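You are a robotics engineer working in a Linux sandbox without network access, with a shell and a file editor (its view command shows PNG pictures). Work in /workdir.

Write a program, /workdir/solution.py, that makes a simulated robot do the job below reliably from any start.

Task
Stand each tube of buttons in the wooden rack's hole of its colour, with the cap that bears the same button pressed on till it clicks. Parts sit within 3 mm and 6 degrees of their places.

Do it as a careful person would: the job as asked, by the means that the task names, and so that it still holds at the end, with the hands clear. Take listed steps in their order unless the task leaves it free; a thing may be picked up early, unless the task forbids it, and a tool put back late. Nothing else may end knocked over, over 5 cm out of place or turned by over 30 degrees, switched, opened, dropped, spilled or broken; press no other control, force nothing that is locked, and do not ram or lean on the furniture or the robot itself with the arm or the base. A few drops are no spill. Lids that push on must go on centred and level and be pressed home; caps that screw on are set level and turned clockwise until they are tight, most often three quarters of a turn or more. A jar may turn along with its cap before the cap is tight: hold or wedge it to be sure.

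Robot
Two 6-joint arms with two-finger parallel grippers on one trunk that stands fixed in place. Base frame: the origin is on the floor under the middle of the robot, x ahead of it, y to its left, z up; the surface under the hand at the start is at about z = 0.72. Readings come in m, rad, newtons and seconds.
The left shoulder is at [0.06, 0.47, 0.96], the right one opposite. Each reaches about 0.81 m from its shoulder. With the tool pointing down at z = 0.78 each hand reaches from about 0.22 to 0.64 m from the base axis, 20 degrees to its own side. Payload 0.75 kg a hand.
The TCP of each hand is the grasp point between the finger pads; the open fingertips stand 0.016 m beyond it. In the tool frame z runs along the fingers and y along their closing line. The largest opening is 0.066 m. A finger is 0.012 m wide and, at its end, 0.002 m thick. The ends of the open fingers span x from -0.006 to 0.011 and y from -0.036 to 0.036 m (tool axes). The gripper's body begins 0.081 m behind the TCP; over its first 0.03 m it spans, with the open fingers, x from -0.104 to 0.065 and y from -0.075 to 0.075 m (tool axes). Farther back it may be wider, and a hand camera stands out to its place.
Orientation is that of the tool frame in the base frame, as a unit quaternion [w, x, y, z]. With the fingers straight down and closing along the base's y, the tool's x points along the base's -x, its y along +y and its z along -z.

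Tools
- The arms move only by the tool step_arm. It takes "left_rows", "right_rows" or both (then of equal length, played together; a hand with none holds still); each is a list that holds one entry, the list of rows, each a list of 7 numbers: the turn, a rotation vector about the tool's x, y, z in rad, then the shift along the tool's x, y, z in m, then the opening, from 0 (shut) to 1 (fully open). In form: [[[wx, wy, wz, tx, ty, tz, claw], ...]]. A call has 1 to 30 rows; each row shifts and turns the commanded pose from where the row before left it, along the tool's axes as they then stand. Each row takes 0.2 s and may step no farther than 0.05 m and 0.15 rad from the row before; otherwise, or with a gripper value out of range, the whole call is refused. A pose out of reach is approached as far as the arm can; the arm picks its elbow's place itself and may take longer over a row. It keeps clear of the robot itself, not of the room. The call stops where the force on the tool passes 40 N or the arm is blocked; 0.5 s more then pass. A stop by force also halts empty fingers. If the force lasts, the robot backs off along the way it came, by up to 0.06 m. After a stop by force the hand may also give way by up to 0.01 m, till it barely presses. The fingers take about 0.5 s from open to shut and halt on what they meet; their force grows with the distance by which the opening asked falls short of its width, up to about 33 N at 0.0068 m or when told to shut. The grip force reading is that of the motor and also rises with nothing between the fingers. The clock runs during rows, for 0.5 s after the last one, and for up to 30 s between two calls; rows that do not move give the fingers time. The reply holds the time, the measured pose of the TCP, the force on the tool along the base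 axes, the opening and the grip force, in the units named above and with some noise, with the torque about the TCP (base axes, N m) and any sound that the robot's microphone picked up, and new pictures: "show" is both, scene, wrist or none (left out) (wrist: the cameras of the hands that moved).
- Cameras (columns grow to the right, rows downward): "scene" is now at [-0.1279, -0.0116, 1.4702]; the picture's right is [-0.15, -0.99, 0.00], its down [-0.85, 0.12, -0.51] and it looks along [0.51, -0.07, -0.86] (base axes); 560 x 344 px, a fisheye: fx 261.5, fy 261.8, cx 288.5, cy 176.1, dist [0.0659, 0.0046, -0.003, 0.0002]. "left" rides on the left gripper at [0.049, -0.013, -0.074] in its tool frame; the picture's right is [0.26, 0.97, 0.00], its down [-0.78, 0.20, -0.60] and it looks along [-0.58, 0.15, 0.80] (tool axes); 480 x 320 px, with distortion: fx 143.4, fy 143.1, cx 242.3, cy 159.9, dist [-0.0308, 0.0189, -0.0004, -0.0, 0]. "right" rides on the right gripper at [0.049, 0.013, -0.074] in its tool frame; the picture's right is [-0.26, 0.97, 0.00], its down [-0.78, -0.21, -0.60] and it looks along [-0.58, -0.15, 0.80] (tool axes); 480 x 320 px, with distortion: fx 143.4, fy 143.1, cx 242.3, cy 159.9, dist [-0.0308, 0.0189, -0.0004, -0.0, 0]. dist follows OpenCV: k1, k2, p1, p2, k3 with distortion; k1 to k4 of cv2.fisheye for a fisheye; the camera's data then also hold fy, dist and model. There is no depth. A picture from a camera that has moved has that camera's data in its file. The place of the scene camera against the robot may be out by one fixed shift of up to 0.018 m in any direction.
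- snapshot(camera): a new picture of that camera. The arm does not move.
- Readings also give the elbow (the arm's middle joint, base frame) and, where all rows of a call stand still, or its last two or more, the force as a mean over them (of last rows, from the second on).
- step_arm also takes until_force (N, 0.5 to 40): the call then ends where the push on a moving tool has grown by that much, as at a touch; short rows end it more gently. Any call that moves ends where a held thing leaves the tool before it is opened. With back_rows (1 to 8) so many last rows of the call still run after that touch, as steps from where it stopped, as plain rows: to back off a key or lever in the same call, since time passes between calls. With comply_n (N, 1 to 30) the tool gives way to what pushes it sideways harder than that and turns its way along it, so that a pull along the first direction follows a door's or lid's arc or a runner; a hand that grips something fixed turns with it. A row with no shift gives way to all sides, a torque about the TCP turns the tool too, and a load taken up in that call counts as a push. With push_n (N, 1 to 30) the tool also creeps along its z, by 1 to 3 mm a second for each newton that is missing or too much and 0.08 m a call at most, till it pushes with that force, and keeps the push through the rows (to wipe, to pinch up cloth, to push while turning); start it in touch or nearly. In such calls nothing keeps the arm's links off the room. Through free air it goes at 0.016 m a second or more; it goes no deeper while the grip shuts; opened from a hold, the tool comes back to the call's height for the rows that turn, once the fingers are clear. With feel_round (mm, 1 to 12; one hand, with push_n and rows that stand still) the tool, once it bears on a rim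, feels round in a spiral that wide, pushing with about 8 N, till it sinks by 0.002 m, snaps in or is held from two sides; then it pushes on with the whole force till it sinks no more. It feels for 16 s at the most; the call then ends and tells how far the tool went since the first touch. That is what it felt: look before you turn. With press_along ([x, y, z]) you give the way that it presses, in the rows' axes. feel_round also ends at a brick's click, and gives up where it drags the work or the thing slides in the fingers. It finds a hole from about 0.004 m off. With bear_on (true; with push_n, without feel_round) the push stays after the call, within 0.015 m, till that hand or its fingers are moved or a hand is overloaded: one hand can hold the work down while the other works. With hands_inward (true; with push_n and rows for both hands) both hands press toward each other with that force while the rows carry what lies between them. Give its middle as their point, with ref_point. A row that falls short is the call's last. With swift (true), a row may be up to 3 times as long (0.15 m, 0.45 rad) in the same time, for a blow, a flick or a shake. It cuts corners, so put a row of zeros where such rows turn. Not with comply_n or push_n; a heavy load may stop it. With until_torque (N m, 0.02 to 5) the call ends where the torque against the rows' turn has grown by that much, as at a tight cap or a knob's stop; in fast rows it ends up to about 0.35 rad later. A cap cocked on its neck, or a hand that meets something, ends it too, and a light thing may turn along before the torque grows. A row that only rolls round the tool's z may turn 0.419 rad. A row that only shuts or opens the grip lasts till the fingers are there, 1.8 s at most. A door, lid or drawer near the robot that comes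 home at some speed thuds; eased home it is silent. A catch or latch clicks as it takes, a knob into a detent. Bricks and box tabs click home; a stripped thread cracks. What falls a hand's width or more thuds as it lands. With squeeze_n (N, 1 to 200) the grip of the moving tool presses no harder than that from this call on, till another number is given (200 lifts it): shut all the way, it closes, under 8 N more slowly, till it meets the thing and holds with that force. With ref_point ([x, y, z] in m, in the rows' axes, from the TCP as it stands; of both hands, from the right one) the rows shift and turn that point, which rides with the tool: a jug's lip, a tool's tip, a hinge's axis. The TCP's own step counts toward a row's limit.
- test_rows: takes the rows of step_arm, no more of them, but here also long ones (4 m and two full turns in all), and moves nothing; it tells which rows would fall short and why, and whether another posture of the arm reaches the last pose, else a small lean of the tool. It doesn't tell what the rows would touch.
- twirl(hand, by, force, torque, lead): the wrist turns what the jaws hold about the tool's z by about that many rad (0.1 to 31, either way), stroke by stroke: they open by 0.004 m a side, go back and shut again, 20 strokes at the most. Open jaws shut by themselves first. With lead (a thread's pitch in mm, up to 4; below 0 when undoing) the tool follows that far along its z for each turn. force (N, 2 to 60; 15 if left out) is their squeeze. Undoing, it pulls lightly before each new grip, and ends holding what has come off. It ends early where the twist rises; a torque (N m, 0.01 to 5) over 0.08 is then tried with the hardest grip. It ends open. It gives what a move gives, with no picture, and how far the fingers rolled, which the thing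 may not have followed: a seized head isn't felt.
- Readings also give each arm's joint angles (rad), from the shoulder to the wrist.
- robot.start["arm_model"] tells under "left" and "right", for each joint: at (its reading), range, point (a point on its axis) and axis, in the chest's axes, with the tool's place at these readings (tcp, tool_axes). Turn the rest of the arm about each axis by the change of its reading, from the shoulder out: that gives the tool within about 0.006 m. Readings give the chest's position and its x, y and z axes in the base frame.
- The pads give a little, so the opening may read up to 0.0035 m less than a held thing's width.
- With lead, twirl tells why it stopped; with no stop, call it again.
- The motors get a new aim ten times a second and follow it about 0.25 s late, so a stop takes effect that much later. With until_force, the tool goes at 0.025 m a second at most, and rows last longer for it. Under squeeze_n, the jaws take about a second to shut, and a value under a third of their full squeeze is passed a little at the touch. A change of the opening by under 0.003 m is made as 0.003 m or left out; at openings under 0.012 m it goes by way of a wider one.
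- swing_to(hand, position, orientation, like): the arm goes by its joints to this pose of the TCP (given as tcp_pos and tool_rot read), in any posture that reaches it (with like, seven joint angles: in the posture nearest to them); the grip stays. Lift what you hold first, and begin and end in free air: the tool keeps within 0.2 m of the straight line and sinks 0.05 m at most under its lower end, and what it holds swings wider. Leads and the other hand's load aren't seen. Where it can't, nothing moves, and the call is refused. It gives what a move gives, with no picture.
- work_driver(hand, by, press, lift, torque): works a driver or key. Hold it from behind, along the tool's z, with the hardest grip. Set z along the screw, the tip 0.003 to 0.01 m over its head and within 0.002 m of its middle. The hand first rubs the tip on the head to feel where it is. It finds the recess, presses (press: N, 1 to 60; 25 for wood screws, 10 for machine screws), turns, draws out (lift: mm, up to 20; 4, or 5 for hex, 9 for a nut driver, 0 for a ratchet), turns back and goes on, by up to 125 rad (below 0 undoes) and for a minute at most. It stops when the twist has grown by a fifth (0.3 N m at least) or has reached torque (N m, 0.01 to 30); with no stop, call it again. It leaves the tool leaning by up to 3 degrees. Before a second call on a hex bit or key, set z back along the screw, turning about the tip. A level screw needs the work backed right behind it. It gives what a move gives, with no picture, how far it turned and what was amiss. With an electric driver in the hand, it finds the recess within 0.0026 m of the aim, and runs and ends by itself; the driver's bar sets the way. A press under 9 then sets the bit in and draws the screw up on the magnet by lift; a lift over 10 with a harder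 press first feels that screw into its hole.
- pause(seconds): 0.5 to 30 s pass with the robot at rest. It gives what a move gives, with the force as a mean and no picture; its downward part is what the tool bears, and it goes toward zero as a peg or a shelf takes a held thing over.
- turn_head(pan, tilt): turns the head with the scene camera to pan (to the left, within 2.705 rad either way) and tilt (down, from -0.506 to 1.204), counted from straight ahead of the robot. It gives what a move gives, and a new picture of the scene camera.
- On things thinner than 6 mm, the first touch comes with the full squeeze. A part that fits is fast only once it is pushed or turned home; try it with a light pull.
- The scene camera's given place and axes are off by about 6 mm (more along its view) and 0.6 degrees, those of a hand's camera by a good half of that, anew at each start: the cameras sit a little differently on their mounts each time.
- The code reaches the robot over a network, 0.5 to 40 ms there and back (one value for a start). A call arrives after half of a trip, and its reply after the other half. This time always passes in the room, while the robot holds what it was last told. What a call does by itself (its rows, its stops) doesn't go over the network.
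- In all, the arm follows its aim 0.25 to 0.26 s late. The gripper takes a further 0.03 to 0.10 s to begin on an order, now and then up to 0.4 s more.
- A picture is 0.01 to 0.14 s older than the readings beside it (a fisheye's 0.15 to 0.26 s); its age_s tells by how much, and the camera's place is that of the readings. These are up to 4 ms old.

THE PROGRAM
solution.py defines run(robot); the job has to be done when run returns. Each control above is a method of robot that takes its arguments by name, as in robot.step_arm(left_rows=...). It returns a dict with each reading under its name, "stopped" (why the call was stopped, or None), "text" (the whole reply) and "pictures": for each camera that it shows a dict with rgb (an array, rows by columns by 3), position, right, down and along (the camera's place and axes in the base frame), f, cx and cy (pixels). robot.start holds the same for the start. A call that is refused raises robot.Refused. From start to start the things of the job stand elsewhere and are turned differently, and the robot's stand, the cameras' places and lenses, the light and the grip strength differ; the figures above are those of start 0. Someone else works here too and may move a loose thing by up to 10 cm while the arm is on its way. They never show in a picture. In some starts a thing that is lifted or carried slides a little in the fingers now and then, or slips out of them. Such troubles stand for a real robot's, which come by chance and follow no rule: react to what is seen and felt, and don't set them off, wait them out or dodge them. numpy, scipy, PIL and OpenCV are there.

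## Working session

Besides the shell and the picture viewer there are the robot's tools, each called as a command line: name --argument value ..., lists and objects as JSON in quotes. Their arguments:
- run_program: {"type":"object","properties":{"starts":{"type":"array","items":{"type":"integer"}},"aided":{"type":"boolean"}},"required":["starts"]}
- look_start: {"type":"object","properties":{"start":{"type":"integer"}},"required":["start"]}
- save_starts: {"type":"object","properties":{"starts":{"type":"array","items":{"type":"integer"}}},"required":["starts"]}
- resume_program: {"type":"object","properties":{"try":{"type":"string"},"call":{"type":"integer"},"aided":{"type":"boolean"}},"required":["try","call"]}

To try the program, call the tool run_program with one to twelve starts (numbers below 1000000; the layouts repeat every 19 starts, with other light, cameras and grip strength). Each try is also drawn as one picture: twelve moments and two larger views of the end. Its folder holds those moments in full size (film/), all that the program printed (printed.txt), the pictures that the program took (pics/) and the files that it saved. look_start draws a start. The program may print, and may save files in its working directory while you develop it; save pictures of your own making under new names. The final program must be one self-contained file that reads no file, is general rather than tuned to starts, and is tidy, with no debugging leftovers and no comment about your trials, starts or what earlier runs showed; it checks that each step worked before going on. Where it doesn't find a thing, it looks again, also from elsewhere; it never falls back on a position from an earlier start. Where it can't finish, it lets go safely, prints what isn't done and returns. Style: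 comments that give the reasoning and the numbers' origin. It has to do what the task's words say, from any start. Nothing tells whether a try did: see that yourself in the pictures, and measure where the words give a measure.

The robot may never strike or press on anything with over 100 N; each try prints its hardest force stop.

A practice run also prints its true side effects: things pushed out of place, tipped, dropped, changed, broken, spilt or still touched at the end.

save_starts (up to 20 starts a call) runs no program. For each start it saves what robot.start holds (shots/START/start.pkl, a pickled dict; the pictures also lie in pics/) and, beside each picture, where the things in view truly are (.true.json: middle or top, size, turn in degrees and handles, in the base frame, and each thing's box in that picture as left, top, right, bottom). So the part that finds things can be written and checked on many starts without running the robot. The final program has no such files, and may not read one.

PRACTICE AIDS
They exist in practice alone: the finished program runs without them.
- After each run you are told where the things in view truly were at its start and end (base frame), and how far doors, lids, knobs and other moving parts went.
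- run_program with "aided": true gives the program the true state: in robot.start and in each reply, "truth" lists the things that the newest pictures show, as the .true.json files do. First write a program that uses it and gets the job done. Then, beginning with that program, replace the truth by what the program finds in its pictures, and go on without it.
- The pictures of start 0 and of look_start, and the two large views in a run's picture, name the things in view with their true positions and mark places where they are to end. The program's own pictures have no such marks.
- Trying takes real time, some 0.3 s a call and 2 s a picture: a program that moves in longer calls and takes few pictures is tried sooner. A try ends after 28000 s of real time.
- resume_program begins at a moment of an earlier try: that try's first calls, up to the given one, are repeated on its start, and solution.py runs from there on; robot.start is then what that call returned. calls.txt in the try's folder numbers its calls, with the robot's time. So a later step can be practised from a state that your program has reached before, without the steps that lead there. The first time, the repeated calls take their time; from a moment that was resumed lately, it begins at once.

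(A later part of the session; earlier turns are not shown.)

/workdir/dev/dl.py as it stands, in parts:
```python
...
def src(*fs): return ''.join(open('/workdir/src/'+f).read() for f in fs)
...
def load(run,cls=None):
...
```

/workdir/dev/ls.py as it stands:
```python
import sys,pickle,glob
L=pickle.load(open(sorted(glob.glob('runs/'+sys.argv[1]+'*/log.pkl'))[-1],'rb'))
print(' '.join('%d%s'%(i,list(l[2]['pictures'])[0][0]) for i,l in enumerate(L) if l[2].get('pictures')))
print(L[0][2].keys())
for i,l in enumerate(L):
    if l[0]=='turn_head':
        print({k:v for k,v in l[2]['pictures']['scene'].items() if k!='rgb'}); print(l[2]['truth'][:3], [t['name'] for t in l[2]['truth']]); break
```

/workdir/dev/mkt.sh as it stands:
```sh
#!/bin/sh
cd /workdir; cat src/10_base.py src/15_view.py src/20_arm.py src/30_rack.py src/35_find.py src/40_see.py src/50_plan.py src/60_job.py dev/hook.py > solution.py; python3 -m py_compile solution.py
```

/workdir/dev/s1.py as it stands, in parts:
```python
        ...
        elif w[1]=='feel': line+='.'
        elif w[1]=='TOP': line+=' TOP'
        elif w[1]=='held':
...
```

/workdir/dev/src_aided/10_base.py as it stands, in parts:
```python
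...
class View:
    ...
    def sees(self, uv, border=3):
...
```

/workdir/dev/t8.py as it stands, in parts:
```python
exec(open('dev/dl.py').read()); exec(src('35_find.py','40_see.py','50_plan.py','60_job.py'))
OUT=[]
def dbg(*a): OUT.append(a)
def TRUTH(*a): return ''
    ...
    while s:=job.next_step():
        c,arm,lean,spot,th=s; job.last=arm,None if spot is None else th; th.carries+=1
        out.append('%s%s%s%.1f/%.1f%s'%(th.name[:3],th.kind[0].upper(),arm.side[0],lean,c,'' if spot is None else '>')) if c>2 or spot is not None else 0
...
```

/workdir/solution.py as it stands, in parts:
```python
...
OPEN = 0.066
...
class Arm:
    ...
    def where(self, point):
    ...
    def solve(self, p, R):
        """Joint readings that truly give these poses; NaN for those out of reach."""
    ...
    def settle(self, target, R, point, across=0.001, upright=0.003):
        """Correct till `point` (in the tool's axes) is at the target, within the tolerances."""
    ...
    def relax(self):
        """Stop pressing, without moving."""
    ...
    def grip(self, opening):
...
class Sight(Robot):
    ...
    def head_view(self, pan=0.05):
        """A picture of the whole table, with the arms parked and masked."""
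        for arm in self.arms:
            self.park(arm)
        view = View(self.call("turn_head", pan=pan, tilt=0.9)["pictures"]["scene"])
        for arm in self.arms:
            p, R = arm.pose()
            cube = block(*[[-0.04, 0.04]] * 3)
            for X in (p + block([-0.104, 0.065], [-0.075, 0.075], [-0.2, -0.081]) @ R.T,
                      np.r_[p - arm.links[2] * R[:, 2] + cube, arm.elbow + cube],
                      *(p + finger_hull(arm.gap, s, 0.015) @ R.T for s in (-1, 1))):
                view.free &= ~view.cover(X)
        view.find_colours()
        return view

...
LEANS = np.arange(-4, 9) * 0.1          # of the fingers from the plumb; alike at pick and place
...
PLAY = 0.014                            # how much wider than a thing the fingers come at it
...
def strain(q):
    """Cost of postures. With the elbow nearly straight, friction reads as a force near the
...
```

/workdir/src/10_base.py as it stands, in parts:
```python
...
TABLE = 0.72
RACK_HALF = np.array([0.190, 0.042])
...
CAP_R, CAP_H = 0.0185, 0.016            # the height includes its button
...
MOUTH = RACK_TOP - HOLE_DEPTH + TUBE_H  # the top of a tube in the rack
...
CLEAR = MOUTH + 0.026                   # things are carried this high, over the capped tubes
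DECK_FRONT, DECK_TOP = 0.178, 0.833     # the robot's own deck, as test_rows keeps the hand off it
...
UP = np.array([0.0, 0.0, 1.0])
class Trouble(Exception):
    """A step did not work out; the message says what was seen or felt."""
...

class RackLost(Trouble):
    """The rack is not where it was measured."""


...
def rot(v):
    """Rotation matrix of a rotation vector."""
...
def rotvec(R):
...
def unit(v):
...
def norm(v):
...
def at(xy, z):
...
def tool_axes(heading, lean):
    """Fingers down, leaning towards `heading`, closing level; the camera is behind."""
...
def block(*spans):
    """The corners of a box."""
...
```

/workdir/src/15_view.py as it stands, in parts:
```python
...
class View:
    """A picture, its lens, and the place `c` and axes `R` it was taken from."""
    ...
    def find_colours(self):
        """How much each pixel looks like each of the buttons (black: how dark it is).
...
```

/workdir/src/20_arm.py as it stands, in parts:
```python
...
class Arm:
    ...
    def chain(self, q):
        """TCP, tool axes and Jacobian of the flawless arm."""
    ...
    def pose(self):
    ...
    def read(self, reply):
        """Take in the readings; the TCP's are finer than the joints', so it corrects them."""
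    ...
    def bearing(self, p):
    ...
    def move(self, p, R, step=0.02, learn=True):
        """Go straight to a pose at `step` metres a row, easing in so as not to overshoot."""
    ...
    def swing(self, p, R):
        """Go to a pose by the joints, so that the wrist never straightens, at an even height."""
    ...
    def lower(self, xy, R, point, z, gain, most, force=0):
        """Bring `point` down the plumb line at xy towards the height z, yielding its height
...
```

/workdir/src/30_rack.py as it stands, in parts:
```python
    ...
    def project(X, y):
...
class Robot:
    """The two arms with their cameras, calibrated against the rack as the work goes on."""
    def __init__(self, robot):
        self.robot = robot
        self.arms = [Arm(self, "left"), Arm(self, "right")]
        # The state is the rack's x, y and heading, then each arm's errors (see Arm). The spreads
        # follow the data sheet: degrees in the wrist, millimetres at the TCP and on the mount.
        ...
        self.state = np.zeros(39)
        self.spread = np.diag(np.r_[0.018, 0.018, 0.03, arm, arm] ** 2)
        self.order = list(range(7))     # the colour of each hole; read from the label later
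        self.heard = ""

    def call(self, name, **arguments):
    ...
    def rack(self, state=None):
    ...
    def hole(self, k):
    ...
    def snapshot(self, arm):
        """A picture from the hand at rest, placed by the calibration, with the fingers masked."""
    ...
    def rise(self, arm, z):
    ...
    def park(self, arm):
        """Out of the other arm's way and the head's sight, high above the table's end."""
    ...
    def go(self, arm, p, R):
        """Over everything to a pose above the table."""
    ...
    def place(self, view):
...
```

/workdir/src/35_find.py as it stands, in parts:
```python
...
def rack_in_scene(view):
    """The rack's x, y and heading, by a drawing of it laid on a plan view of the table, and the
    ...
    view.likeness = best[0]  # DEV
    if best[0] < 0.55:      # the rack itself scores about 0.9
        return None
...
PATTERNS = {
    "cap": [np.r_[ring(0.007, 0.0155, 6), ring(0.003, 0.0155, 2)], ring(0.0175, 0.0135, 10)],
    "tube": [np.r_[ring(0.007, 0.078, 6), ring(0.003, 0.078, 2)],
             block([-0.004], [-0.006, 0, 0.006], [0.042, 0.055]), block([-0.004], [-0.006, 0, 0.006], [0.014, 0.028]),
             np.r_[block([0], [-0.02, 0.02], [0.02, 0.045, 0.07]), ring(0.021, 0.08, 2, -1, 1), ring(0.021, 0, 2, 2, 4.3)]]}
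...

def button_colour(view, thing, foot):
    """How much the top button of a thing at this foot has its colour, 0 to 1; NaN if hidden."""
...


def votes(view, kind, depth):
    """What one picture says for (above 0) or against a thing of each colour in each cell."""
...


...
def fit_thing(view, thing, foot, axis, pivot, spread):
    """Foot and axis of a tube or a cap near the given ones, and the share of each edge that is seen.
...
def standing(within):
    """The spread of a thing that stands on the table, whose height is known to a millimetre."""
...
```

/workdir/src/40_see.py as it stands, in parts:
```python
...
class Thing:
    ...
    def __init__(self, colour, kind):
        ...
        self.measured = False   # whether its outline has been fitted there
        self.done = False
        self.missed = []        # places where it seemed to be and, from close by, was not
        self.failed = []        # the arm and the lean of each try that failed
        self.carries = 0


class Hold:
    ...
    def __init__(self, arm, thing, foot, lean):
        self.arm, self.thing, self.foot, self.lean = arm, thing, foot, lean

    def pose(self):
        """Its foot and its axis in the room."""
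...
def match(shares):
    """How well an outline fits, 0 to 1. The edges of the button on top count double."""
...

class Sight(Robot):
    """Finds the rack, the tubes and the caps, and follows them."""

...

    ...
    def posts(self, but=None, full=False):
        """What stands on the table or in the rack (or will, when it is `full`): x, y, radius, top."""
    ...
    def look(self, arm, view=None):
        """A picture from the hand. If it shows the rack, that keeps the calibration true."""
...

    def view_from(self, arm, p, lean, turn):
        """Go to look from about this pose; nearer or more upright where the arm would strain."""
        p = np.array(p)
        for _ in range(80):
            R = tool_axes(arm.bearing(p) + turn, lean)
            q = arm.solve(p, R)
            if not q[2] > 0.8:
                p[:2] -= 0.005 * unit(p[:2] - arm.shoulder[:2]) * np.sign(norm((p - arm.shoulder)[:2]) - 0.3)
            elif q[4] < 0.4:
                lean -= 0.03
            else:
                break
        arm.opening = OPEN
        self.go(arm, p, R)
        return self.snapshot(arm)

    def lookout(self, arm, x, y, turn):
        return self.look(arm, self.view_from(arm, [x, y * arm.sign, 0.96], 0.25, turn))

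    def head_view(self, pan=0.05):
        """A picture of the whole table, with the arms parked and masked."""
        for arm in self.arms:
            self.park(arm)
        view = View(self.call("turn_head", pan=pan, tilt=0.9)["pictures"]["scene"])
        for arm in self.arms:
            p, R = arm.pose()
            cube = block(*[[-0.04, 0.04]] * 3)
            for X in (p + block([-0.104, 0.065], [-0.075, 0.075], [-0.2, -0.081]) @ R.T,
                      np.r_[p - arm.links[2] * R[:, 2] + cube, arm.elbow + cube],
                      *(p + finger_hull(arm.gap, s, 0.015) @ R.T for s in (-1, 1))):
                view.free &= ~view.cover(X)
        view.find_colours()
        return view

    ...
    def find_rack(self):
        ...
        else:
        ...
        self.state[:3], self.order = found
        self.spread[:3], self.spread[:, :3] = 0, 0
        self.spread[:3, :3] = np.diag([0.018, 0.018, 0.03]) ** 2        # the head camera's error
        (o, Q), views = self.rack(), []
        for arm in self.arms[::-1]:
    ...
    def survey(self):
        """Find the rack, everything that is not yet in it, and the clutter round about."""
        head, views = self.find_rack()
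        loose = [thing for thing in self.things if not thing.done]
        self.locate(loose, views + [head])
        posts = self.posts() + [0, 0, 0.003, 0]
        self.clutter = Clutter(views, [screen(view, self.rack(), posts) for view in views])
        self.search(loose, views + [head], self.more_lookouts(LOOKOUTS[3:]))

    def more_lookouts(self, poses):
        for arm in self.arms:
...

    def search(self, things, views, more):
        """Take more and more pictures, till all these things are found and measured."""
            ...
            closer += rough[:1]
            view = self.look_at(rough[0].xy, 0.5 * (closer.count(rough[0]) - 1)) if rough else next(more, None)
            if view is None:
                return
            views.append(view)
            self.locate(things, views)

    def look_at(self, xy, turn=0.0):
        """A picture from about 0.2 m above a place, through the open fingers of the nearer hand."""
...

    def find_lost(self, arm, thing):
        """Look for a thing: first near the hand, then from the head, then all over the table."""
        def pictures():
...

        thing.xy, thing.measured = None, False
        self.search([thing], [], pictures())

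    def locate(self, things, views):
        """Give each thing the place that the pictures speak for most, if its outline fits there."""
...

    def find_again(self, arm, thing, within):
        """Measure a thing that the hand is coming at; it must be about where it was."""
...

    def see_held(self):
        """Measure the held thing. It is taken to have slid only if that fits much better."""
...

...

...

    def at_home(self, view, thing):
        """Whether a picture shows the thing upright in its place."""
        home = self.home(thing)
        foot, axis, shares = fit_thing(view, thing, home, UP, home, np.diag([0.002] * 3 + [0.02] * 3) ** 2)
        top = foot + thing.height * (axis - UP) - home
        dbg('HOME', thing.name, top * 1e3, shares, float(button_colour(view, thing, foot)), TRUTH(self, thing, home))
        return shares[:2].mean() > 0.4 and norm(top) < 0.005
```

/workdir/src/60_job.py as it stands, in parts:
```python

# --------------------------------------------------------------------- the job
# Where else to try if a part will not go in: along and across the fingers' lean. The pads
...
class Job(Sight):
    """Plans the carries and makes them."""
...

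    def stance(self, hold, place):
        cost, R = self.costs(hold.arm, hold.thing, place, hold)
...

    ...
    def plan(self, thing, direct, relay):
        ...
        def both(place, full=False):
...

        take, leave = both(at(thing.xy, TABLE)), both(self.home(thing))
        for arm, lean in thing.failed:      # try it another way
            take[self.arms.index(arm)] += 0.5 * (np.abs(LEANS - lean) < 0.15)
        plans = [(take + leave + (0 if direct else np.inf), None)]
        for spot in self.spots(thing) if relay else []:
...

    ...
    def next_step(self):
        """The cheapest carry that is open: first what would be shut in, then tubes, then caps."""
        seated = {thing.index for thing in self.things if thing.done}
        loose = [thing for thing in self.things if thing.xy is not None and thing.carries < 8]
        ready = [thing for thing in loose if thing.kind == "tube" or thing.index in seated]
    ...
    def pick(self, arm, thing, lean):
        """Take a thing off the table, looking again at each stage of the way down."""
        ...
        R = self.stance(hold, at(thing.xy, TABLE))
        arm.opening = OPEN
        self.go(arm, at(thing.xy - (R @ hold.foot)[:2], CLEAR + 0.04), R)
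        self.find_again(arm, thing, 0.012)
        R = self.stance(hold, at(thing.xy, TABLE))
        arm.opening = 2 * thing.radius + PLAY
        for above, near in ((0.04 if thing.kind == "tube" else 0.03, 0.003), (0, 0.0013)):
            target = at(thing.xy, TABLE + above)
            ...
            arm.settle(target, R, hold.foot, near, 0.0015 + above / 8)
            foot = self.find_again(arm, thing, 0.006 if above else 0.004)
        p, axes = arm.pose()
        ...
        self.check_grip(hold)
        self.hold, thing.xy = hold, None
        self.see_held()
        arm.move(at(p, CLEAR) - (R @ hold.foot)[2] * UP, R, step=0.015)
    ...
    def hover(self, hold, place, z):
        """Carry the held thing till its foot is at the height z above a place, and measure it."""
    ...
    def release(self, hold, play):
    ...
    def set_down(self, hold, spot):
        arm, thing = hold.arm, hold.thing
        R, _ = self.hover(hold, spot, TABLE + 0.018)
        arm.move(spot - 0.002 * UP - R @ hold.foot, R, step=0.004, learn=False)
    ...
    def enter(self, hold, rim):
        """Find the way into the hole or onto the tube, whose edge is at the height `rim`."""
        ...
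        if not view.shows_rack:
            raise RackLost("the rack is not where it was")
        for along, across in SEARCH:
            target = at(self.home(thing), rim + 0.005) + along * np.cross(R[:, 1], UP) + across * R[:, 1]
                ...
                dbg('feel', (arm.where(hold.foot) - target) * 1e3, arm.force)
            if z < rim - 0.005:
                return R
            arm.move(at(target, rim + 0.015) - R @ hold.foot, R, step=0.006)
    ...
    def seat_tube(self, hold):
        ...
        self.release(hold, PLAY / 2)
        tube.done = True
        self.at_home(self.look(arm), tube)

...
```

View /workdir/view/a.png

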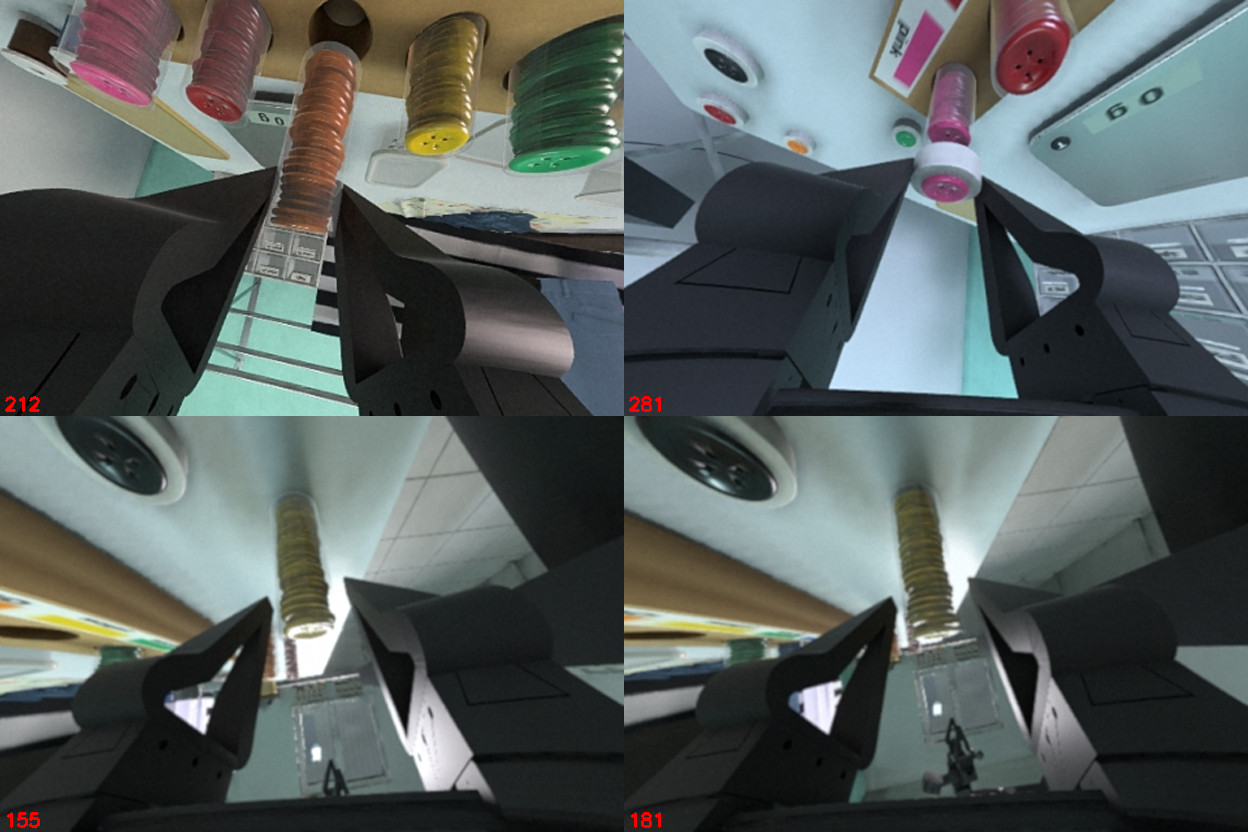

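```bash
cd /workdir; python3 dev/show.py 014_start33 501,519 1.2 2; cp view/a.png view/b.png; python3 dev/show.py 014_start8 230 1.2 1; cp view/a.png view/c.png;  python3 dev/show.py 014_start9 294 1.2 1; python3 -c "
import cv2,numpy as np
cv2.imwrite('view/a.png',np.vstack([cv2.imread('view/b.png'),np.hstack([cv2.imread('view/c.png'),cv2.imread('view/a.png')])]))" 2>&1 | tail -1; python3 dev/ls.py 014_start8 | head -1 | tail -c 60
```

```text
ValueError: all the input array dimensions except for the concatenation axis must match exactly, but along dimension 1, the array at index 0 has size 1152 and the array at index 1 has size 1728
194l 197l 199l 205l 207l 209l 212l 216l 221l 224s 225s 226sTraceback (most recent call last):
  File "/workdir/dev/show.py", line 5, in <module>
    while not L[i][2].get('pictures'): i-=1
              ~^^^
IndexError: list index out of range
```

View /workdir/view/a.png

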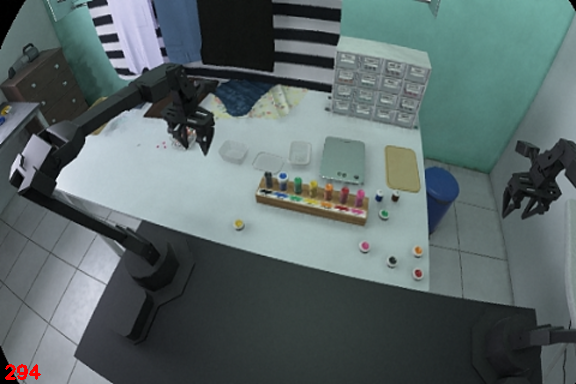

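View /workdir/view/b.png

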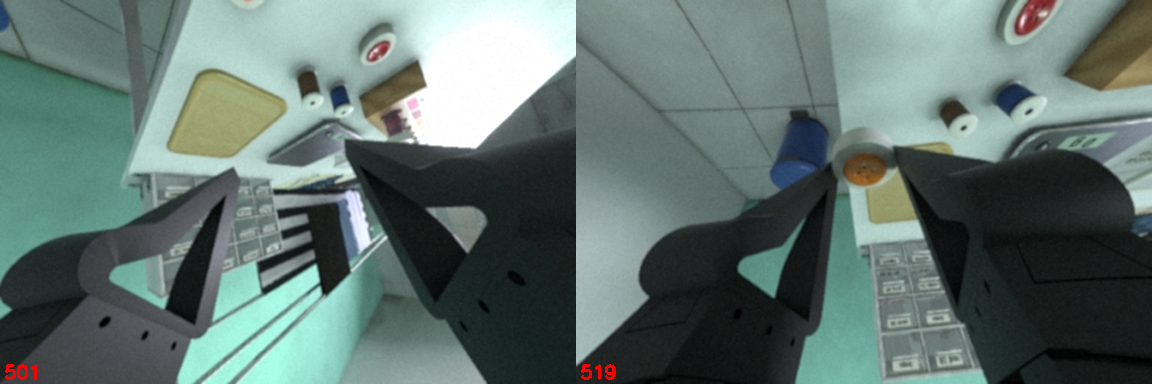

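```bash
cd /workdir; sed -n '/^\[497\] PLAN/,/^\[52[0-9]\]/p' runs/014_start33/dbg.txt | cut -c1-170
```

```text
[497] PLAN orange cap right 3.197 0.8 None [0.6153, -0.3298]
[501] again orange cap [0.0, 2.5, 0.1] 0 nan T[-3.4,-1.6,-0.1]/0
[501] TROUBLE orange cap the orange cap is not where it was
[501] recover 0.0655 0.066 T[1.9,2.4,-159.1]/0
[505] locate orange cap 0.4439 [0.4439] [0.6138, -0.3296] True T[-1.9,0.7,0.0]/0
[505] PLAN orange cap right 3.409 0.3 [0.4326, -0.041, 0.72] [0.6138, -0.3296]
[507] again orange cap [0.1714, 0.4103, 0.1103] 0.8776 0.9905 T[-2.1,0.3,-0.1]/0
[510] again orange cap [-0.8978, -0.0101, 0.7006] 0.8061 0.9943 T[-1.2,0.3,-0.7]/0
[515] again orange cap [-1.5, -1.6, 0.6] 0.3384 0.9976 T[0.3,1.8,-0.6]/0
[517] held orange cap [-1.2, 0.2, 0.2] 0 sup 2.699 2.589 False T[-1.0,0.0,-1.0]/0
[519] held orange cap [0.0, 0.0, 0.0] 0 sup 0.8063 2.137 False T[-0.2,0.6,-4.7]/1
[522] held orange cap [0.1, -0.1, 4.6] 0 sup 2.926 2.965 False T[0.4,0.6,-0.4]/2
```

```bash
cd /workdir; cat src/10_base.py src/15_view.py src/20_arm.py src/30_rack.py > solution.py; cat >> solution.py <<'EOF'

def run(robot):
    job = Robot(robot); arm = job.arms[0]; arm.opening = 0
    p = np.array([0.42, 0.52, 0.90]); R = tool_axes(arm.bearing(p), 0.3)
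    def show(t): print(t, np.round((arm.aim - arm.q) * 1e3), np.round((arm.pose()[0] - p) * 1e3, 1), arm.force)
    arm.swing(p, R); arm.move(at(p, 0.78), R, learn=False); arm.move(p, R, learn=False); show('before')
    arm.move(at(p, 0.75), R, learn=False)
    try:
        for z in arm.lower(p, R, np.zeros(3), 0.6, 5, 70): print(round(z, 4), arm.force[2], end=' | ')
    except Stopped as e: print('STOP', e)
    show('stopped'); arm.move(p, R, learn=False); show('after')
    pp, RR = arm.sent; quat = Rotation.from_matrix(RR).as_quat()[[3, 0, 1, 2]]
    r = job.call('swing_to', hand='left', position=pp.tolist(), orientation=quat.tolist(), like=np.insert(arm.q, 2, 0).tolist()); print(r['text'][:300], r['stopped'])
    show('swung'); arm.move(at(p, 0.78), R, learn=False); arm.move(p, R, learn=False); show('again')
    print(robot.start['arm_model']['left']['range'])
EOF
export OMP_NUM_THREADS=1; cat > dev/t11.py <<'EOF'
exec(open('dev/dl.py').read()); exec(src('35_find.py').replace('best[0] < 0.55','best[0] < 0'))
for r in ('014_start8','014_start9'):
    L=pickle.load(open('runs/%s/log.pkl'%r,'rb'))
    for l in L:
        if l[0]=='turn_head':
            v=View(l[2]['pictures']['scene']); v.find_colours(); f=rack_in_scene(v); print(r,'%.2f'%v.likeness,f and np.array(f[0])*1e3,f and np.array(f[1]),np.array([x[0] for x in v.readings]))
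EOF
python3 dev/t11.py
```

```text
014_start8 0.87 [  567.      75.   -1614.43] [0 1 2 3 4 5 6] [6.5  5.29 5.4 ]
014_start8 0.67 None None [ 0.29 -0.1   0.03]
014_start8 0.69 None None [ 0.25 -0.19 -0.01]
014_start8 0.68 None None [ 0.26 -0.04 -0.04]
014_start9 0.89 [  450.     114.   -1562.07] [0 1 2 3 4 5 6] [6.51 5.38 5.41]
014_start9 0.62 None None [ 0.17 -0.13 -0.13]
014_start9 0.62 None None [ 0.2 -0.1 -0.1]
014_start9 0.62 None None [ 0.19 -0.11 -0.11]
```

run_program --starts '[0]' --aided true

```text
start 0: the program ran to its end; ended at 27 s after 18 calls; force stops 1, the hardest at 40 N; side effects: none; picture: runs/015_start0/film.png
truly, at the start (base frame, m): tube rack middle [0.555, 0.03, 0.742], turned -92.0 degrees; black button tube middle [0.357, -0.077, 0.76], turned -72.0 degrees; blue button tube middle [0.5, 0.263, 0.76], turned -12.0 degrees; green button tube middle [0.392, 0.215, 0.76], turned 117.0 degrees; yellow button tube middle [0.502, 0.369, 0.76], turned 13.0 degrees; orange button tube middle [0.404, 0.347, 0.76], turned 119.0 degrees; red button tube middle [0.384, 0.145, 0.76], turned -68.0 degrees; pink button tube middle [0.462, 0.066, 0.76], turned -122.0 degrees; black button cap middle [0.483, -0.294, 0.728], turned -72.0 degrees; blue button cap middle [0.414, -0.304, 0.728], turned 63.0 degrees; green button cap middle [0.395, 0.065, 0.728], turned -45.0 degrees; yellow button cap middle [0.433, -0.017, 0.728], turned 105.0 degrees; orange button cap middle [0.472, -0.23, 0.728], turned -162.0 degrees; red button cap middle [0.562, -0.236, 0.728], turned 6.0 degrees; pink button cap middle [0.43, -0.152, 0.728], turned 45.0 degrees; thread spool middle [0.62, -0.21, 0.741], turned -90.0 degrees
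truly, at the end (base frame, m): tube rack middle [0.555, 0.03, 0.742], turned -92.0 degrees; black button tube middle [0.357, -0.077, 0.76], turned -72.0 degrees; blue button tube middle [0.5, 0.263, 0.76], turned -12.0 degrees; green button tube middle [0.392, 0.215, 0.76], turned 117.0 degrees; yellow button tube middle [0.502, 0.369, 0.76], turned 13.0 degrees; orange button tube middle [0.404, 0.347, 0.76], turned 119.0 degrees; red button tube middle [0.384, 0.145, 0.76], turned -68.0 degrees; pink button tube middle [0.462, 0.066, 0.76], turned -122.0 degrees; black button cap middle [0.483, -0.294, 0.728], turned -72.0 degrees; blue button cap middle [0.414, -0.304, 0.728], turned 63.0 degrees; green button cap middle [0.395, 0.065, 0.728], turned -45.0 degrees; yellow button cap middle [0.433, -0.017, 0.728], turned 105.0 degrees; orange button cap middle [0.472, -0.23, 0.728], turned -162.0 degrees; red button cap middle [0.562, -0.236, 0.728], turned 6.0 degrees; pink button cap middle [0.43, -0.152, 0.728], turned 45.0 degrees; sorting tub middle [0.685, 0.37, 0.74], turned -6.0 degrees
before [  6. -19. -10. -33.  -1.  26.] [-1.9 -1.1 -2.5] [ -0.7   0.5 -10. ]
0.7479 6.6 | 0.7455 6.9 | 0.7426 6.4 | 0.7397 7.3 | 0.7376 13.2 | 0.7374 20.2 | 0.7373 21.9 | 0.7371 32.2 | 0.7373 35.3 | STOP stopped in row 1 (left hand): the force on the tool passed its limit at 40 N (the readings are from after the stop); the commanded pose is now the measured one
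stopped [0. 0. 0. 0. 0. 0.] [  -0.    -0.6 -162.3] [1.6 2.  1.6]
after [  2. -22. -13.  -6.   4.   6.] [-2.  -0.9 -3.8] [ -1.    1.2 -10.1]
time_s: 22.4
left_tcp_pos: [0.4176, 0.5191, 0.8964]
left_tool_rot: [0.144, -0.068, 0.987, 0.009]
left_ft_force: [-4.2, -1.4, -6.8]
left_torque: [-0.06, -0.28, 0.05]
left_finger_gap: 0.0
left_grip_force: 0.0
left_joint angles: [-0.136, -0.003, 0.0, 2.187, 0.002, 0.67, -0.002]
left_elbow: [0.1178, 0.4 None
swung [  1. -21. -12.  -5.   1.   6.] [-2.4 -0.9 -3.6] [-4.2 -1.4 -6.8]
again [ -1. -32. -16.   2.   4.  -0.] [-4.1  0.4 -8.5] [ -0.9  -0.4 -10.7]
[[-3.05433, 3.05433], [-1.81514, 1.22173], [0.0, 0.0], [0.03491, 3.10669], [-3.05433, 3.05433], [-1.8326, 2.19911], [-3.05433, 3.05433]]
```

```bash
cd /workdir; cat > dev/t12.py <<'EOF'
exec(open('dev/dl.py').read())
def Rq(q): return Rotation.from_quat(np.array(q)[[1,2,3,0]]).as_matrix()
for f in sorted(glob.glob('runs/01[34]*/log.pkl')):
    L=pickle.load(open(f,'rb')); 
    class F: start=L[0][2]
    job=Robot(F())
    for arm in job.arms:
        s=arm.side; p,R=arm.tcp.copy(),arm.tool.copy(); res=[]
        for n,a,r in L[1:]:
            if s+'_rows' in a:
                for row in a[s+'_rows'][0]: p=p+R@row[3:6]; R=R@rot(row[:3])
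                arm.read(r); res.append(np.r_[np.array(r[s+'_tcp_pos'])-p,rotvec(Rq(r[s+'_tool_rot'])@R.T),rotvec(Rq(r[s+'_tool_rot'])@arm.chain(arm.q)[1].T)])
        res=np.array(res)*1e3
        print(f[9:-8],s[0],'nom-model',np.round(rotvec(np.diag([-1.,1,-1])@arm.tool.T)*1e3),'read-model',np.round(rotvec(Rq(F.start[s+'_tool_rot'])@arm.tool.T)*1e3),'res',np.round(np.median(res,0)))
EOF
python3 dev/t12.py
```

```text
start0 l nom-model [-9. -9.  1.] read-model [-1. -1.  1.] res [ 1. -1.  5. -6. -4. -0. -0. -0. -0.]
start0 r nom-model [10. -6. -1.] read-model [-0.  0. -1.] res [ 1.  1.  2.  2.  3. -1. -0.  0. -0.]
start6 l nom-model [ -5. -11.   1.] read-model [ 1. -1.  1.] res [ 2.  0.  3.  0. -9. -1.  0. -0.  0.]
start6 r nom-model [11. -5. -3.] read-model [ 1.  1. -1.] res [ 1.  2.  6. 11. -2.  0.  0.  0. -0.]
start12 l nom-model [-11.  -5.   1.] read-model [-1.  1. -1.] res [ -1.  -2.   5. -11.   0.   0.   0.   0.   0.]
start12 r nom-model [ 7. -7. -0.] read-model [ 1. -1. -0.] res [ 2.  2.  3.  5. -5.  1.  0. -0.  0.]
start13 l nom-model [-8. -8.  1.] read-model [0. 0. 1.] res [ 1. -2.  5. -7. -3.  1. -0.  0. -0.]
start13 r nom-model [ 8. -8. -1.] read-model [ 2. -0. -1.] res [ 1.  2.  5.  4. -3.  2.  0. -0. -0.]
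start33 l nom-model [-10.  -8.  -1.] read-model [ 0. -0. -1.] res [ 0. -2.  5. -9. -0. -1. -0.  0. -0.]
start33 r nom-model [ 7. -7. -2.] read-model [-1.  1.  0.] res [ 0.  1.  3.  5.  1. -0. -0.  0.  0.]
start34 l nom-model [-8. -7. -0.] read-model [-0.  1. -0.] res [ 2. -0.  4.  1. -3. -2.  0. -0.  0.]
start34 r nom-model [ 8. -7. -2.] read-model [-0. -1.  0.] res [ 1.  2.  4. 10. -0.  1.  0. -0.  0.]
start35 l nom-model [-8. -8.  0.] read-model [0. 0. 0.] res [ 0. -1.  3. -5. -1. -2. -0.  0.  0.]
start35 r nom-model [ 9. -4.  0.] read-model [1. 0. 0.] res [ 1.  3.  4. 10. -5.  1.  0. -0. -0.]
start37 l nom-model [-9. -9.  1.] read-model [-1. -1. -1.] res [-0. -2.  5. -7. -5. -1. -0. -0.  0.]
start37 r nom-model [11. -7. -2.] read-model [ 1. -1.  0.] res [ 0.  2.  5. 11. -3. -0.  0. -0. -0.]
start8 l nom-model [-9. -8.  1.] read-model [-1.  0. -1.] res [-1. -2.  2. -4.  2. -1.  0.  0.  0.]
start8 r nom-model [ 8. -9. -0.] read-model [ 0. -1. -0.] res [ 3. -0.  2.  2. -0. -0. -0.  1. -0.]
start9 l nom-model [ -5. -10.   1.] read-model [ 1.  0. -1.] res [ 0. -1.  3.  4. -5.  0.  0.  0.  0.]
start9 r nom-model [ 9. -7. -1.] read-model [1. 1. 1.] res [ 0. -0. -4.  6.  7. -1. -0. -0. -0.]
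```

```bash
cd /workdir; python3 - <<'EOF'
import re
def sub(f,a,b,n=1):
    s=open(f).read(); assert s.count(a)>=1,(f,a); open(f,'w').write(s.replace(a,b))
def between(f,a,b,new):
    s=open(f).read(); i=s.index(a); j=s.index(b,i) if b else len(s); open(f,'w').write(s[:i]+new+s[j:])
f='src/10_base.py'
between(f,'class RackLost','# ------','')
f='src/35_find.py'
between(f,'def button_colour(','def votes(','''def button_colours(view, thing, foot):
    """How much the top button of a thing at this foot has each colour, 0 to 1."""
    uv = view.project(foot + PATTERNS[thing.kind][0])
    colours, seen = view.read(view.colours, uv), view.sees(uv, 1)
    colours[:, 0] -= 4 * np.maximum(view.read(view.tint, uv) - 0.15, 0)
    return np.clip(colours[seen], 0, 1).sum(0) / max(seen.sum(), 4)


''')
f='src/30_rack.py'
sub(f,'''        self.spread = np.diag(np.r_[0.018, 0.018, 0.03, arm, arm] ** 2)''','''        self.spread = np.diag(np.r_[0.018, 0.018, 0.03, arm, arm] ** 2)''')
f='src/40_see.py'
sub(f,'''        self.done = False
''','''        self.done = False       # whether it is in its place in the rack
        self.clicked = False
''')
sub(f,"        self.carries = 0\n","        self.tries = self.searches = 0\n")
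between(f,'    def view_from(','    def head_view(','''    def view_from(self, arm, p, lean, turn):
        """Go to look from about this pose; nearer or more upright where the arm would strain."""
        p = np.array(p)
        for _ in range(80):
            R = tool_axes(arm.bearing(p) + turn, lean)
            q = arm.solve(p, R)
            if not q[2] > 0.8:
                p[:2] -= 0.005 * unit(p[:2] - arm.shoulder[:2]) * np.sign(norm((p - arm.shoulder)[:2]) - 0.3)
            elif q[4] < 0.4:
                lean -= 0.03
            else:
                break
        if not self.hold:
            arm.opening = OPEN
        self.go(arm, p, R)
        return self.snapshot(arm)

    def lookout(self, arm, x, y, turn):
        return self.look(arm, self.view_from(arm, [x, y * arm.sign, 0.96], 0.25, turn))

    def look_at(self, arm, place, z, lean=0.35, turn=0.0):
        """A picture of a place from the height z. The camera's sight begins only a little
        behind the fingers' line, so the more the hand leans, the farther back it stands."""
        heading = arm.bearing(place) + turn
        back = (z - TABLE) * np.tan(max(lean - 0.25, 0))
        p = at(place, z) - rot([0, 0, heading]) @ [back, 0, 0]
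        p[0] = np.clip(p[0], DECK_FRONT + 0.03, 0.62)       # taller things stand farther back
        return self.look(arm, self.view_from(arm, p, lean, heading - arm.bearing(p)))

    def nearer_arm(self, place):
        return self.arms[int(place[1] < 0)]

''')
between(f,'    def look_at(self, xy','    def find_lost(','')
sub(f,'''            view = self.look_at(rough[0].xy, 0.5 * (closer.count(rough[0]) - 1)) if rough else next(more, None)
            if view is None:
                return
''','''            if rough:
                xy, turn = rough[0].xy, 0.6 * (closer.count(rough[0]) - 1)
                view = self.look_at(self.nearer_arm(xy), xy, 0.92, 0.45, turn)
            elif (view := next(more, None)) is None:
                return
''')
sub(f,'''        self.spread[:3], self.spread[:, :3] = 0, 0
        self.spread[:3, :3] = np.diag([0.018, 0.018, 0.03]) ** 2        # the head camera's error
''','')
sub(f,'''        loose = [thing for thing in self.things if not thing.done]
        self.locate(loose, views + [head])''','''        self.locate(self.things, views + [head])''')
sub(f,"self.search(loose, views","self.search(self.things, views")
sub(f,"Find the rack, everything that is not yet in it, and the clutter round about.","Find the rack, the tubes and the caps, and the clutter round about.")
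sub(f,'''    def more_lookouts(''','''    def check_rack(self, arm, place, lean):
        """Look at the rack from farther off; if it does not fit, for a rack that has been moved."""
        for k, turn in enumerate((0, 0.4, 0, -0.4, 0.4)):
            if k == 2:
                self.spread[:3, :3] += np.diag([0.05, 0.05, 0.08]) ** 2     # up to 10 cm
            if self.look_at(arm, place - [0.04, 0, 0], 0.94 + 0.015 * k, lean, turn).shows_rack:
                return
        raise Trouble("the rack is not in sight")

    def more_lookouts(''')
sub(f,'''        thing.xy, thing.measured = None, False
        self.search([thing], [], pictures())''','''        thing.measured = False
        thing.searches += 1
        self.search([thing], [], pictures())''')
between(f,'    def find_again(','    def see_held(','''    def find_again(self, view, thing, within):
        """Measure a thing that the hand is coming at; it must be about where it was."""
        foot = at(thing.xy, TABLE)
        foot, _, shares = fit_thing(view, thing, foot, UP, foot, standing(within / 2))
        dbg('again', thing.name, (foot - at(thing.xy, TABLE)) * 1e3, match(shares), float(button_colours(view, thing, foot)[thing.index]), TRUTH(self, thing, foot))
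        if not is_there(view, thing, foot, match(shares)):
            thing.missed.append(thing.xy)
            thing.xy = None
            raise Trouble(f"the {thing.name} is not where it was")
        shift, thing.xy = norm(foot[:2] - thing.xy), foot[:2]
        if shift > within:
            raise Trouble(f"the {thing.name} is {shift:.3f} m from where it was")
        return foot

''')
sub(f,'''class Sight(Robot):''','''def is_there(view, thing, foot, fit):
    """Whether outline and colour together show the thing. Glare may wash the colour out, and
    a shadow the outline; but another colour must not be much the plainer."""
    colours = button_colours(view, thing, foot)
    own = colours[thing.index]
    return fit > 0.2 and fit + own / 2 > 0.42 and colours.max() < 2 * own + 0.4


class Sight(Robot):''')
between(f,'    def at_home(',None,'''    def at_home(self, view, thing):
        """Whether a picture shows the thing upright in its place. This is good to about 2 mm."""
        home = self.home(thing)
        foot, axis, shares = fit_thing(view, thing, home, UP, home, np.diag([0.002] * 3 + [0.02] * 3) ** 2)
        top = foot + thing.height * (axis - UP)
        dbg('HOME', thing.name, (top - home) * 1e3, shares, float(button_colours(view, thing, top)[thing.index]), TRUTH(self, thing, home))
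        return is_there(view, thing, top, shares[:2].mean()) and norm(top - home) < 0.005

    def confirm(self, arm, thing):
        """Check that a thing is in its place: from where the hand is, else from above."""
        thing.done = True
        if not (self.at_home(self.look(arm), thing) or any(
                self.at_home(self.look_at(arm, self.home(thing), 0.90, 0.3, turn), thing) for turn in (0, 0.6))):
            thing.done = False
            raise Trouble(f"the {thing.name} is not in its place")
''')
f='src/60_job.py'
sub(f,"thing.carries < 8","thing.tries < 10")
between(f,'        arm.opening = OPEN\n        self.go(arm, at(thing.xy - (R','        for above, near in','''        turn = np.arctan2(-R[0, 1], R[1, 1]) - arm.bearing(thing.xy)
        z = CLEAR + 0.04 - (R @ hold.foot)[2]
        self.find_again(self.look_at(arm, thing.xy, z, lean, turn), thing, 0.012)
        R = self.stance(hold, at(thing.xy, TABLE))
        arm.opening = 2 * thing.radius + PLAY
        self.go(arm, at(thing.xy - (R @ hold.foot)[:2], CLEAR + 0.025), R)
''')
sub(f,"foot = self.find_again(arm, thing, 0.006","foot = self.find_again(self.look(arm), thing, 0.006")
sub(f,'''        self.find_again(arm, thing, 0.012)
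        self.rise(arm, CLEAR + 0.03)
''','''        self.find_again(self.look(arm), thing, 0.012)
''')
sub(f,'''            raise RackLost("the rack is not where it was")
''','''            dbg('NOTE check_rack')
            self.check_rack(arm, self.home(thing), hold.lean)
            R, _ = self.hover(hold, self.home(thing), rim + 0.02)
''')
sub(f,"            if z < rim - 0.005:\n","            if z < rim - 0.005 or \"snap\" in self.heard:\n")
sub(f,'''        arm, thing = hold.arm, hold.thing
        R, view = self.hover(''','''        arm, thing, self.heard = hold.arm, hold.thing, ""
        R, view = self.hover(''')
between(f,'        tube.done = True\n',None,'''        self.confirm(arm, tube)

    def click(self, arm, cap, R, point, z, most):
        """Press, with up to `most` newtons, till the cap is heard to snap home or `point` sinks
        past the height z. A hand that holds the cap keeps under the robot's stop at 40 N."""
        try:
            for _ in arm.lower(self.home(cap), R, point, z, 2.5, most, 2):
                dbg('press', 0, (arm.where(point) - self.home(cap)) * 1e3, arm.force, self.heard)
                if "snap" in self.heard or self.hold and arm.force[2] > 34:
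                    break
        except Stopped as stop:
            print(f"{cap.name}: {stop}")
        cap.clicked = "snap" in self.heard

    def seat_cap(self, hold):
        arm, cap = hold.arm, hold.thing
        R = self.enter(hold, MOUTH)
        cap.clicked = "snap" in self.heard
        if not cap.clicked:     # beyond 15 N or so it would slide in the fingers
            self.click(arm, cap, R, hold.foot, self.home(cap)[2] - 0.005, 15)
        self.release(hold, PLAY / 2)
        self.confirm(arm, cap)

    def press_top(self, cap):
        """Press on the button of a cap that has not clicked, with the tips of the shut fingers."""
        costs, axes = zip(*[self.costs(arm, cap, self.home(cap)) for arm in self.arms])
        costs = np.array(costs) + self.doubts(cap) + [[0.5 * (arm is not self.last[0])] for arm in self.arms]
        i, k = np.unravel_index(costs.argmin(), costs.shape)
        arm, R, top = self.arms[i], axes[i][k], self.home(cap) + (CAP_H + 0.002) * UP
        cap.failed.append((arm, LEANS[k]))
        cap.tries += 2
        dbg('TOP', arm.side, LEANS[k])
        tip = np.array([0.0038 + 0.005 * np.sign(LEANS[k]), 0, 0.016])      # their lowest corner
        self.go(arm, top + 0.03 * UP - R @ tip, R)
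        self.confirm(arm, cap)
        self.go(arm, top + 0.03 * UP - R @ tip, R)
        arm.grip(0)
        arm.move(top + 0.005 * UP - R @ tip, R, step=0.007)
        arm.settle(top + 0.005 * UP, R, tip, 0.0015)
        self.heard = ""
        for z in arm.lower(top, R, tip, top[2] - 0.010, 1, 1):
            dbg('top', (arm.where(tip) - top) * 1e3, arm.force)
        self.click(arm, cap, R, tip, top[2] - 0.010, 50)
        arm.relax()
        arm.move(top + 0.025 * UP - R @ tip, R, step=0.009)
        arm.grip(OPEN)
        self.confirm(arm, cap)

    # -------------------------------------------------------------- the whole job
    def carry_out(self, arm, lean, spot, thing):
        self.last = arm, None if spot is None else thing
        thing.tries += 1
        thing.failed.append((arm, lean))
        hold = self.pick(arm, thing, lean)
        if spot is not None:
            self.set_down(hold, spot)
        elif thing.kind == "tube":
            self.seat_tube(hold)
        else:
            self.seat_cap(hold)
        thing.failed.pop()

    def free_hands(self):
        """Set down what is still held after a mishap, and get the hands open and clear."""
        hold = self.hold
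        if hold and hold.arm.gap > 0.01:
            dbg('recover', hold.arm.gap, TRUTH(self, hold.thing, *hold.pose()))
            arm, thing = hold.arm, hold.thing
            self.rise(arm, arm.pose()[0][2] + CLEAR - arm.where(hold.foot)[2])
            spots = self.spots(thing, arm.pose()[0][1]) + [hold.origin]
            self.set_down(hold, min(spots, key=lambda spot: self.costs(arm, thing, spot, hold)[0][0]))
        self.hold = None
        for arm in self.arms:
            if arm.opening == 0 and arm.gap > 0.01:
                arm.grip(arm.gap + PLAY)
            self.rise(arm, CLEAR + 0.03)
            if arm.opening < OPEN:
                arm.grip(OPEN)

    def inspect(self):
        """Look over the rack once more; whether all was as it was thought to be."""
        views = [self.look_at(self.nearer_arm(self.hole(k)), self.hole(k), 0.93) for k in (1, 3, 5)]
        changed = False
        for tube, cap in zip(self.things[:7], self.things[7:]):
            nearest = sorted(views, key=lambda view: norm(view.tcp - self.home(tube)))
            capped = any(self.at_home(view, cap) for view in nearest)
            there = capped or any(self.at_home(view, tube) for view in nearest)
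            changed |= (tube.done, cap.done) != (there, capped)
            tube.done, cap.done = there, capped
        return not changed

    def advance(self):
        """Do the next thing that is to be done; False if there is none."""
        self.free_hands()
        for thing in self.things:
            if thing.done and thing.kind == "cap" and not thing.clicked and thing.tries < 10:
                self.press_top(thing)
                return True
            if not thing.done and thing.xy is None and thing.searches < 2 + len(thing.missed) < 8:
                self.find_lost(self.last[0] or self.arms[0], thing)
                return True
        if step := self.next_step():
            dbg('PLAN', step[4].name, step[1].side, step[0], step[2], step[3], step[4].xy)
            self.carry_out(*step[1:])
            return True
        return not self.inspect()

    def work(self):
        self.survey()
        o, Q = self.rack()
        corners = o + block(*np.outer([*RACK_HALF, 0], [-1, 1])) @ Q.T
        self.table = cv2.convexHull(np.float32(np.r_[self.posts()[:, :2], corners[:, :2]]))
        dbg('rack', self.state[:3], self.order)
        for _ in range(80):     # 14 things take about 20 steps
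            try:
                if not self.advance():
                    return
            except Trouble as trouble:
                dbg('TROUBLE', '. .', str(trouble))
                print(trouble)

    def leave(self):
        self.free_hands()
        for arm in self.arms:
            self.park(arm)


def run(robot):
    job = Job(robot)
    for stage in (job.work, job.leave):
        try:
            stage()
        except (Trouble, robot.Refused) as trouble:
            print("cannot go on:", trouble)
    undone = [thing.name + " not clicked" * thing.done for thing in job.things
              if not thing.done or thing.kind == "cap" and not thing.clicked]
    print("not done: " + ", ".join(undone) if undone else "all seven tubes stand capped in their holes")
''')
sub(f,'''        take, leave = both(at(thing.xy, TABLE)), both(self.home(thing))
        for arm, lean in thing.failed:      # try it another way
            take[self.arms.index(arm)] += 0.5 * (np.abs(LEANS - lean) < 0.15)
''','''        take, leave = both(at(thing.xy, TABLE)) + self.doubts(thing), both(self.home(thing))
''')
sub(f,'''    def stance(''','''    def doubts(self, thing):
        """Added costs, by arm and lean, so that what has failed is tried another way."""
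        costs = np.zeros((2, len(LEANS)))
        for arm, lean in thing.failed:
            costs[self.arms.index(arm)] += 0.5 * (np.abs(LEANS - lean) < 0.15)
        return costs

    def stance(''')
sub(f,"        self.hold, thing.xy = hold, None\n","        self.hold, hold.origin, thing.xy = hold, at(foot, TABLE), None\n")
sub('src/40_see.py',"        self.arm, self.thing, self.foot, self.lean = arm, thing, foot, lean\n","        self.arm, self.thing, self.foot, self.lean = arm, thing, foot, lean\n        self.origin = None      # where it was taken from\n")
s=open('dev/s1.py').read().replace("line+=' TOP'","line+=' TOP'+w[2][0]+w[3]"); open('dev/s1.py','w').write(s)
EOF
sed -i 's/th.carries/th.tries/' dev/t8.py; sh dev/mkt.sh; python3 -m pyflakes solution.py 2>&1 | head
```

```text
python3.13: No module named pyflakes
```

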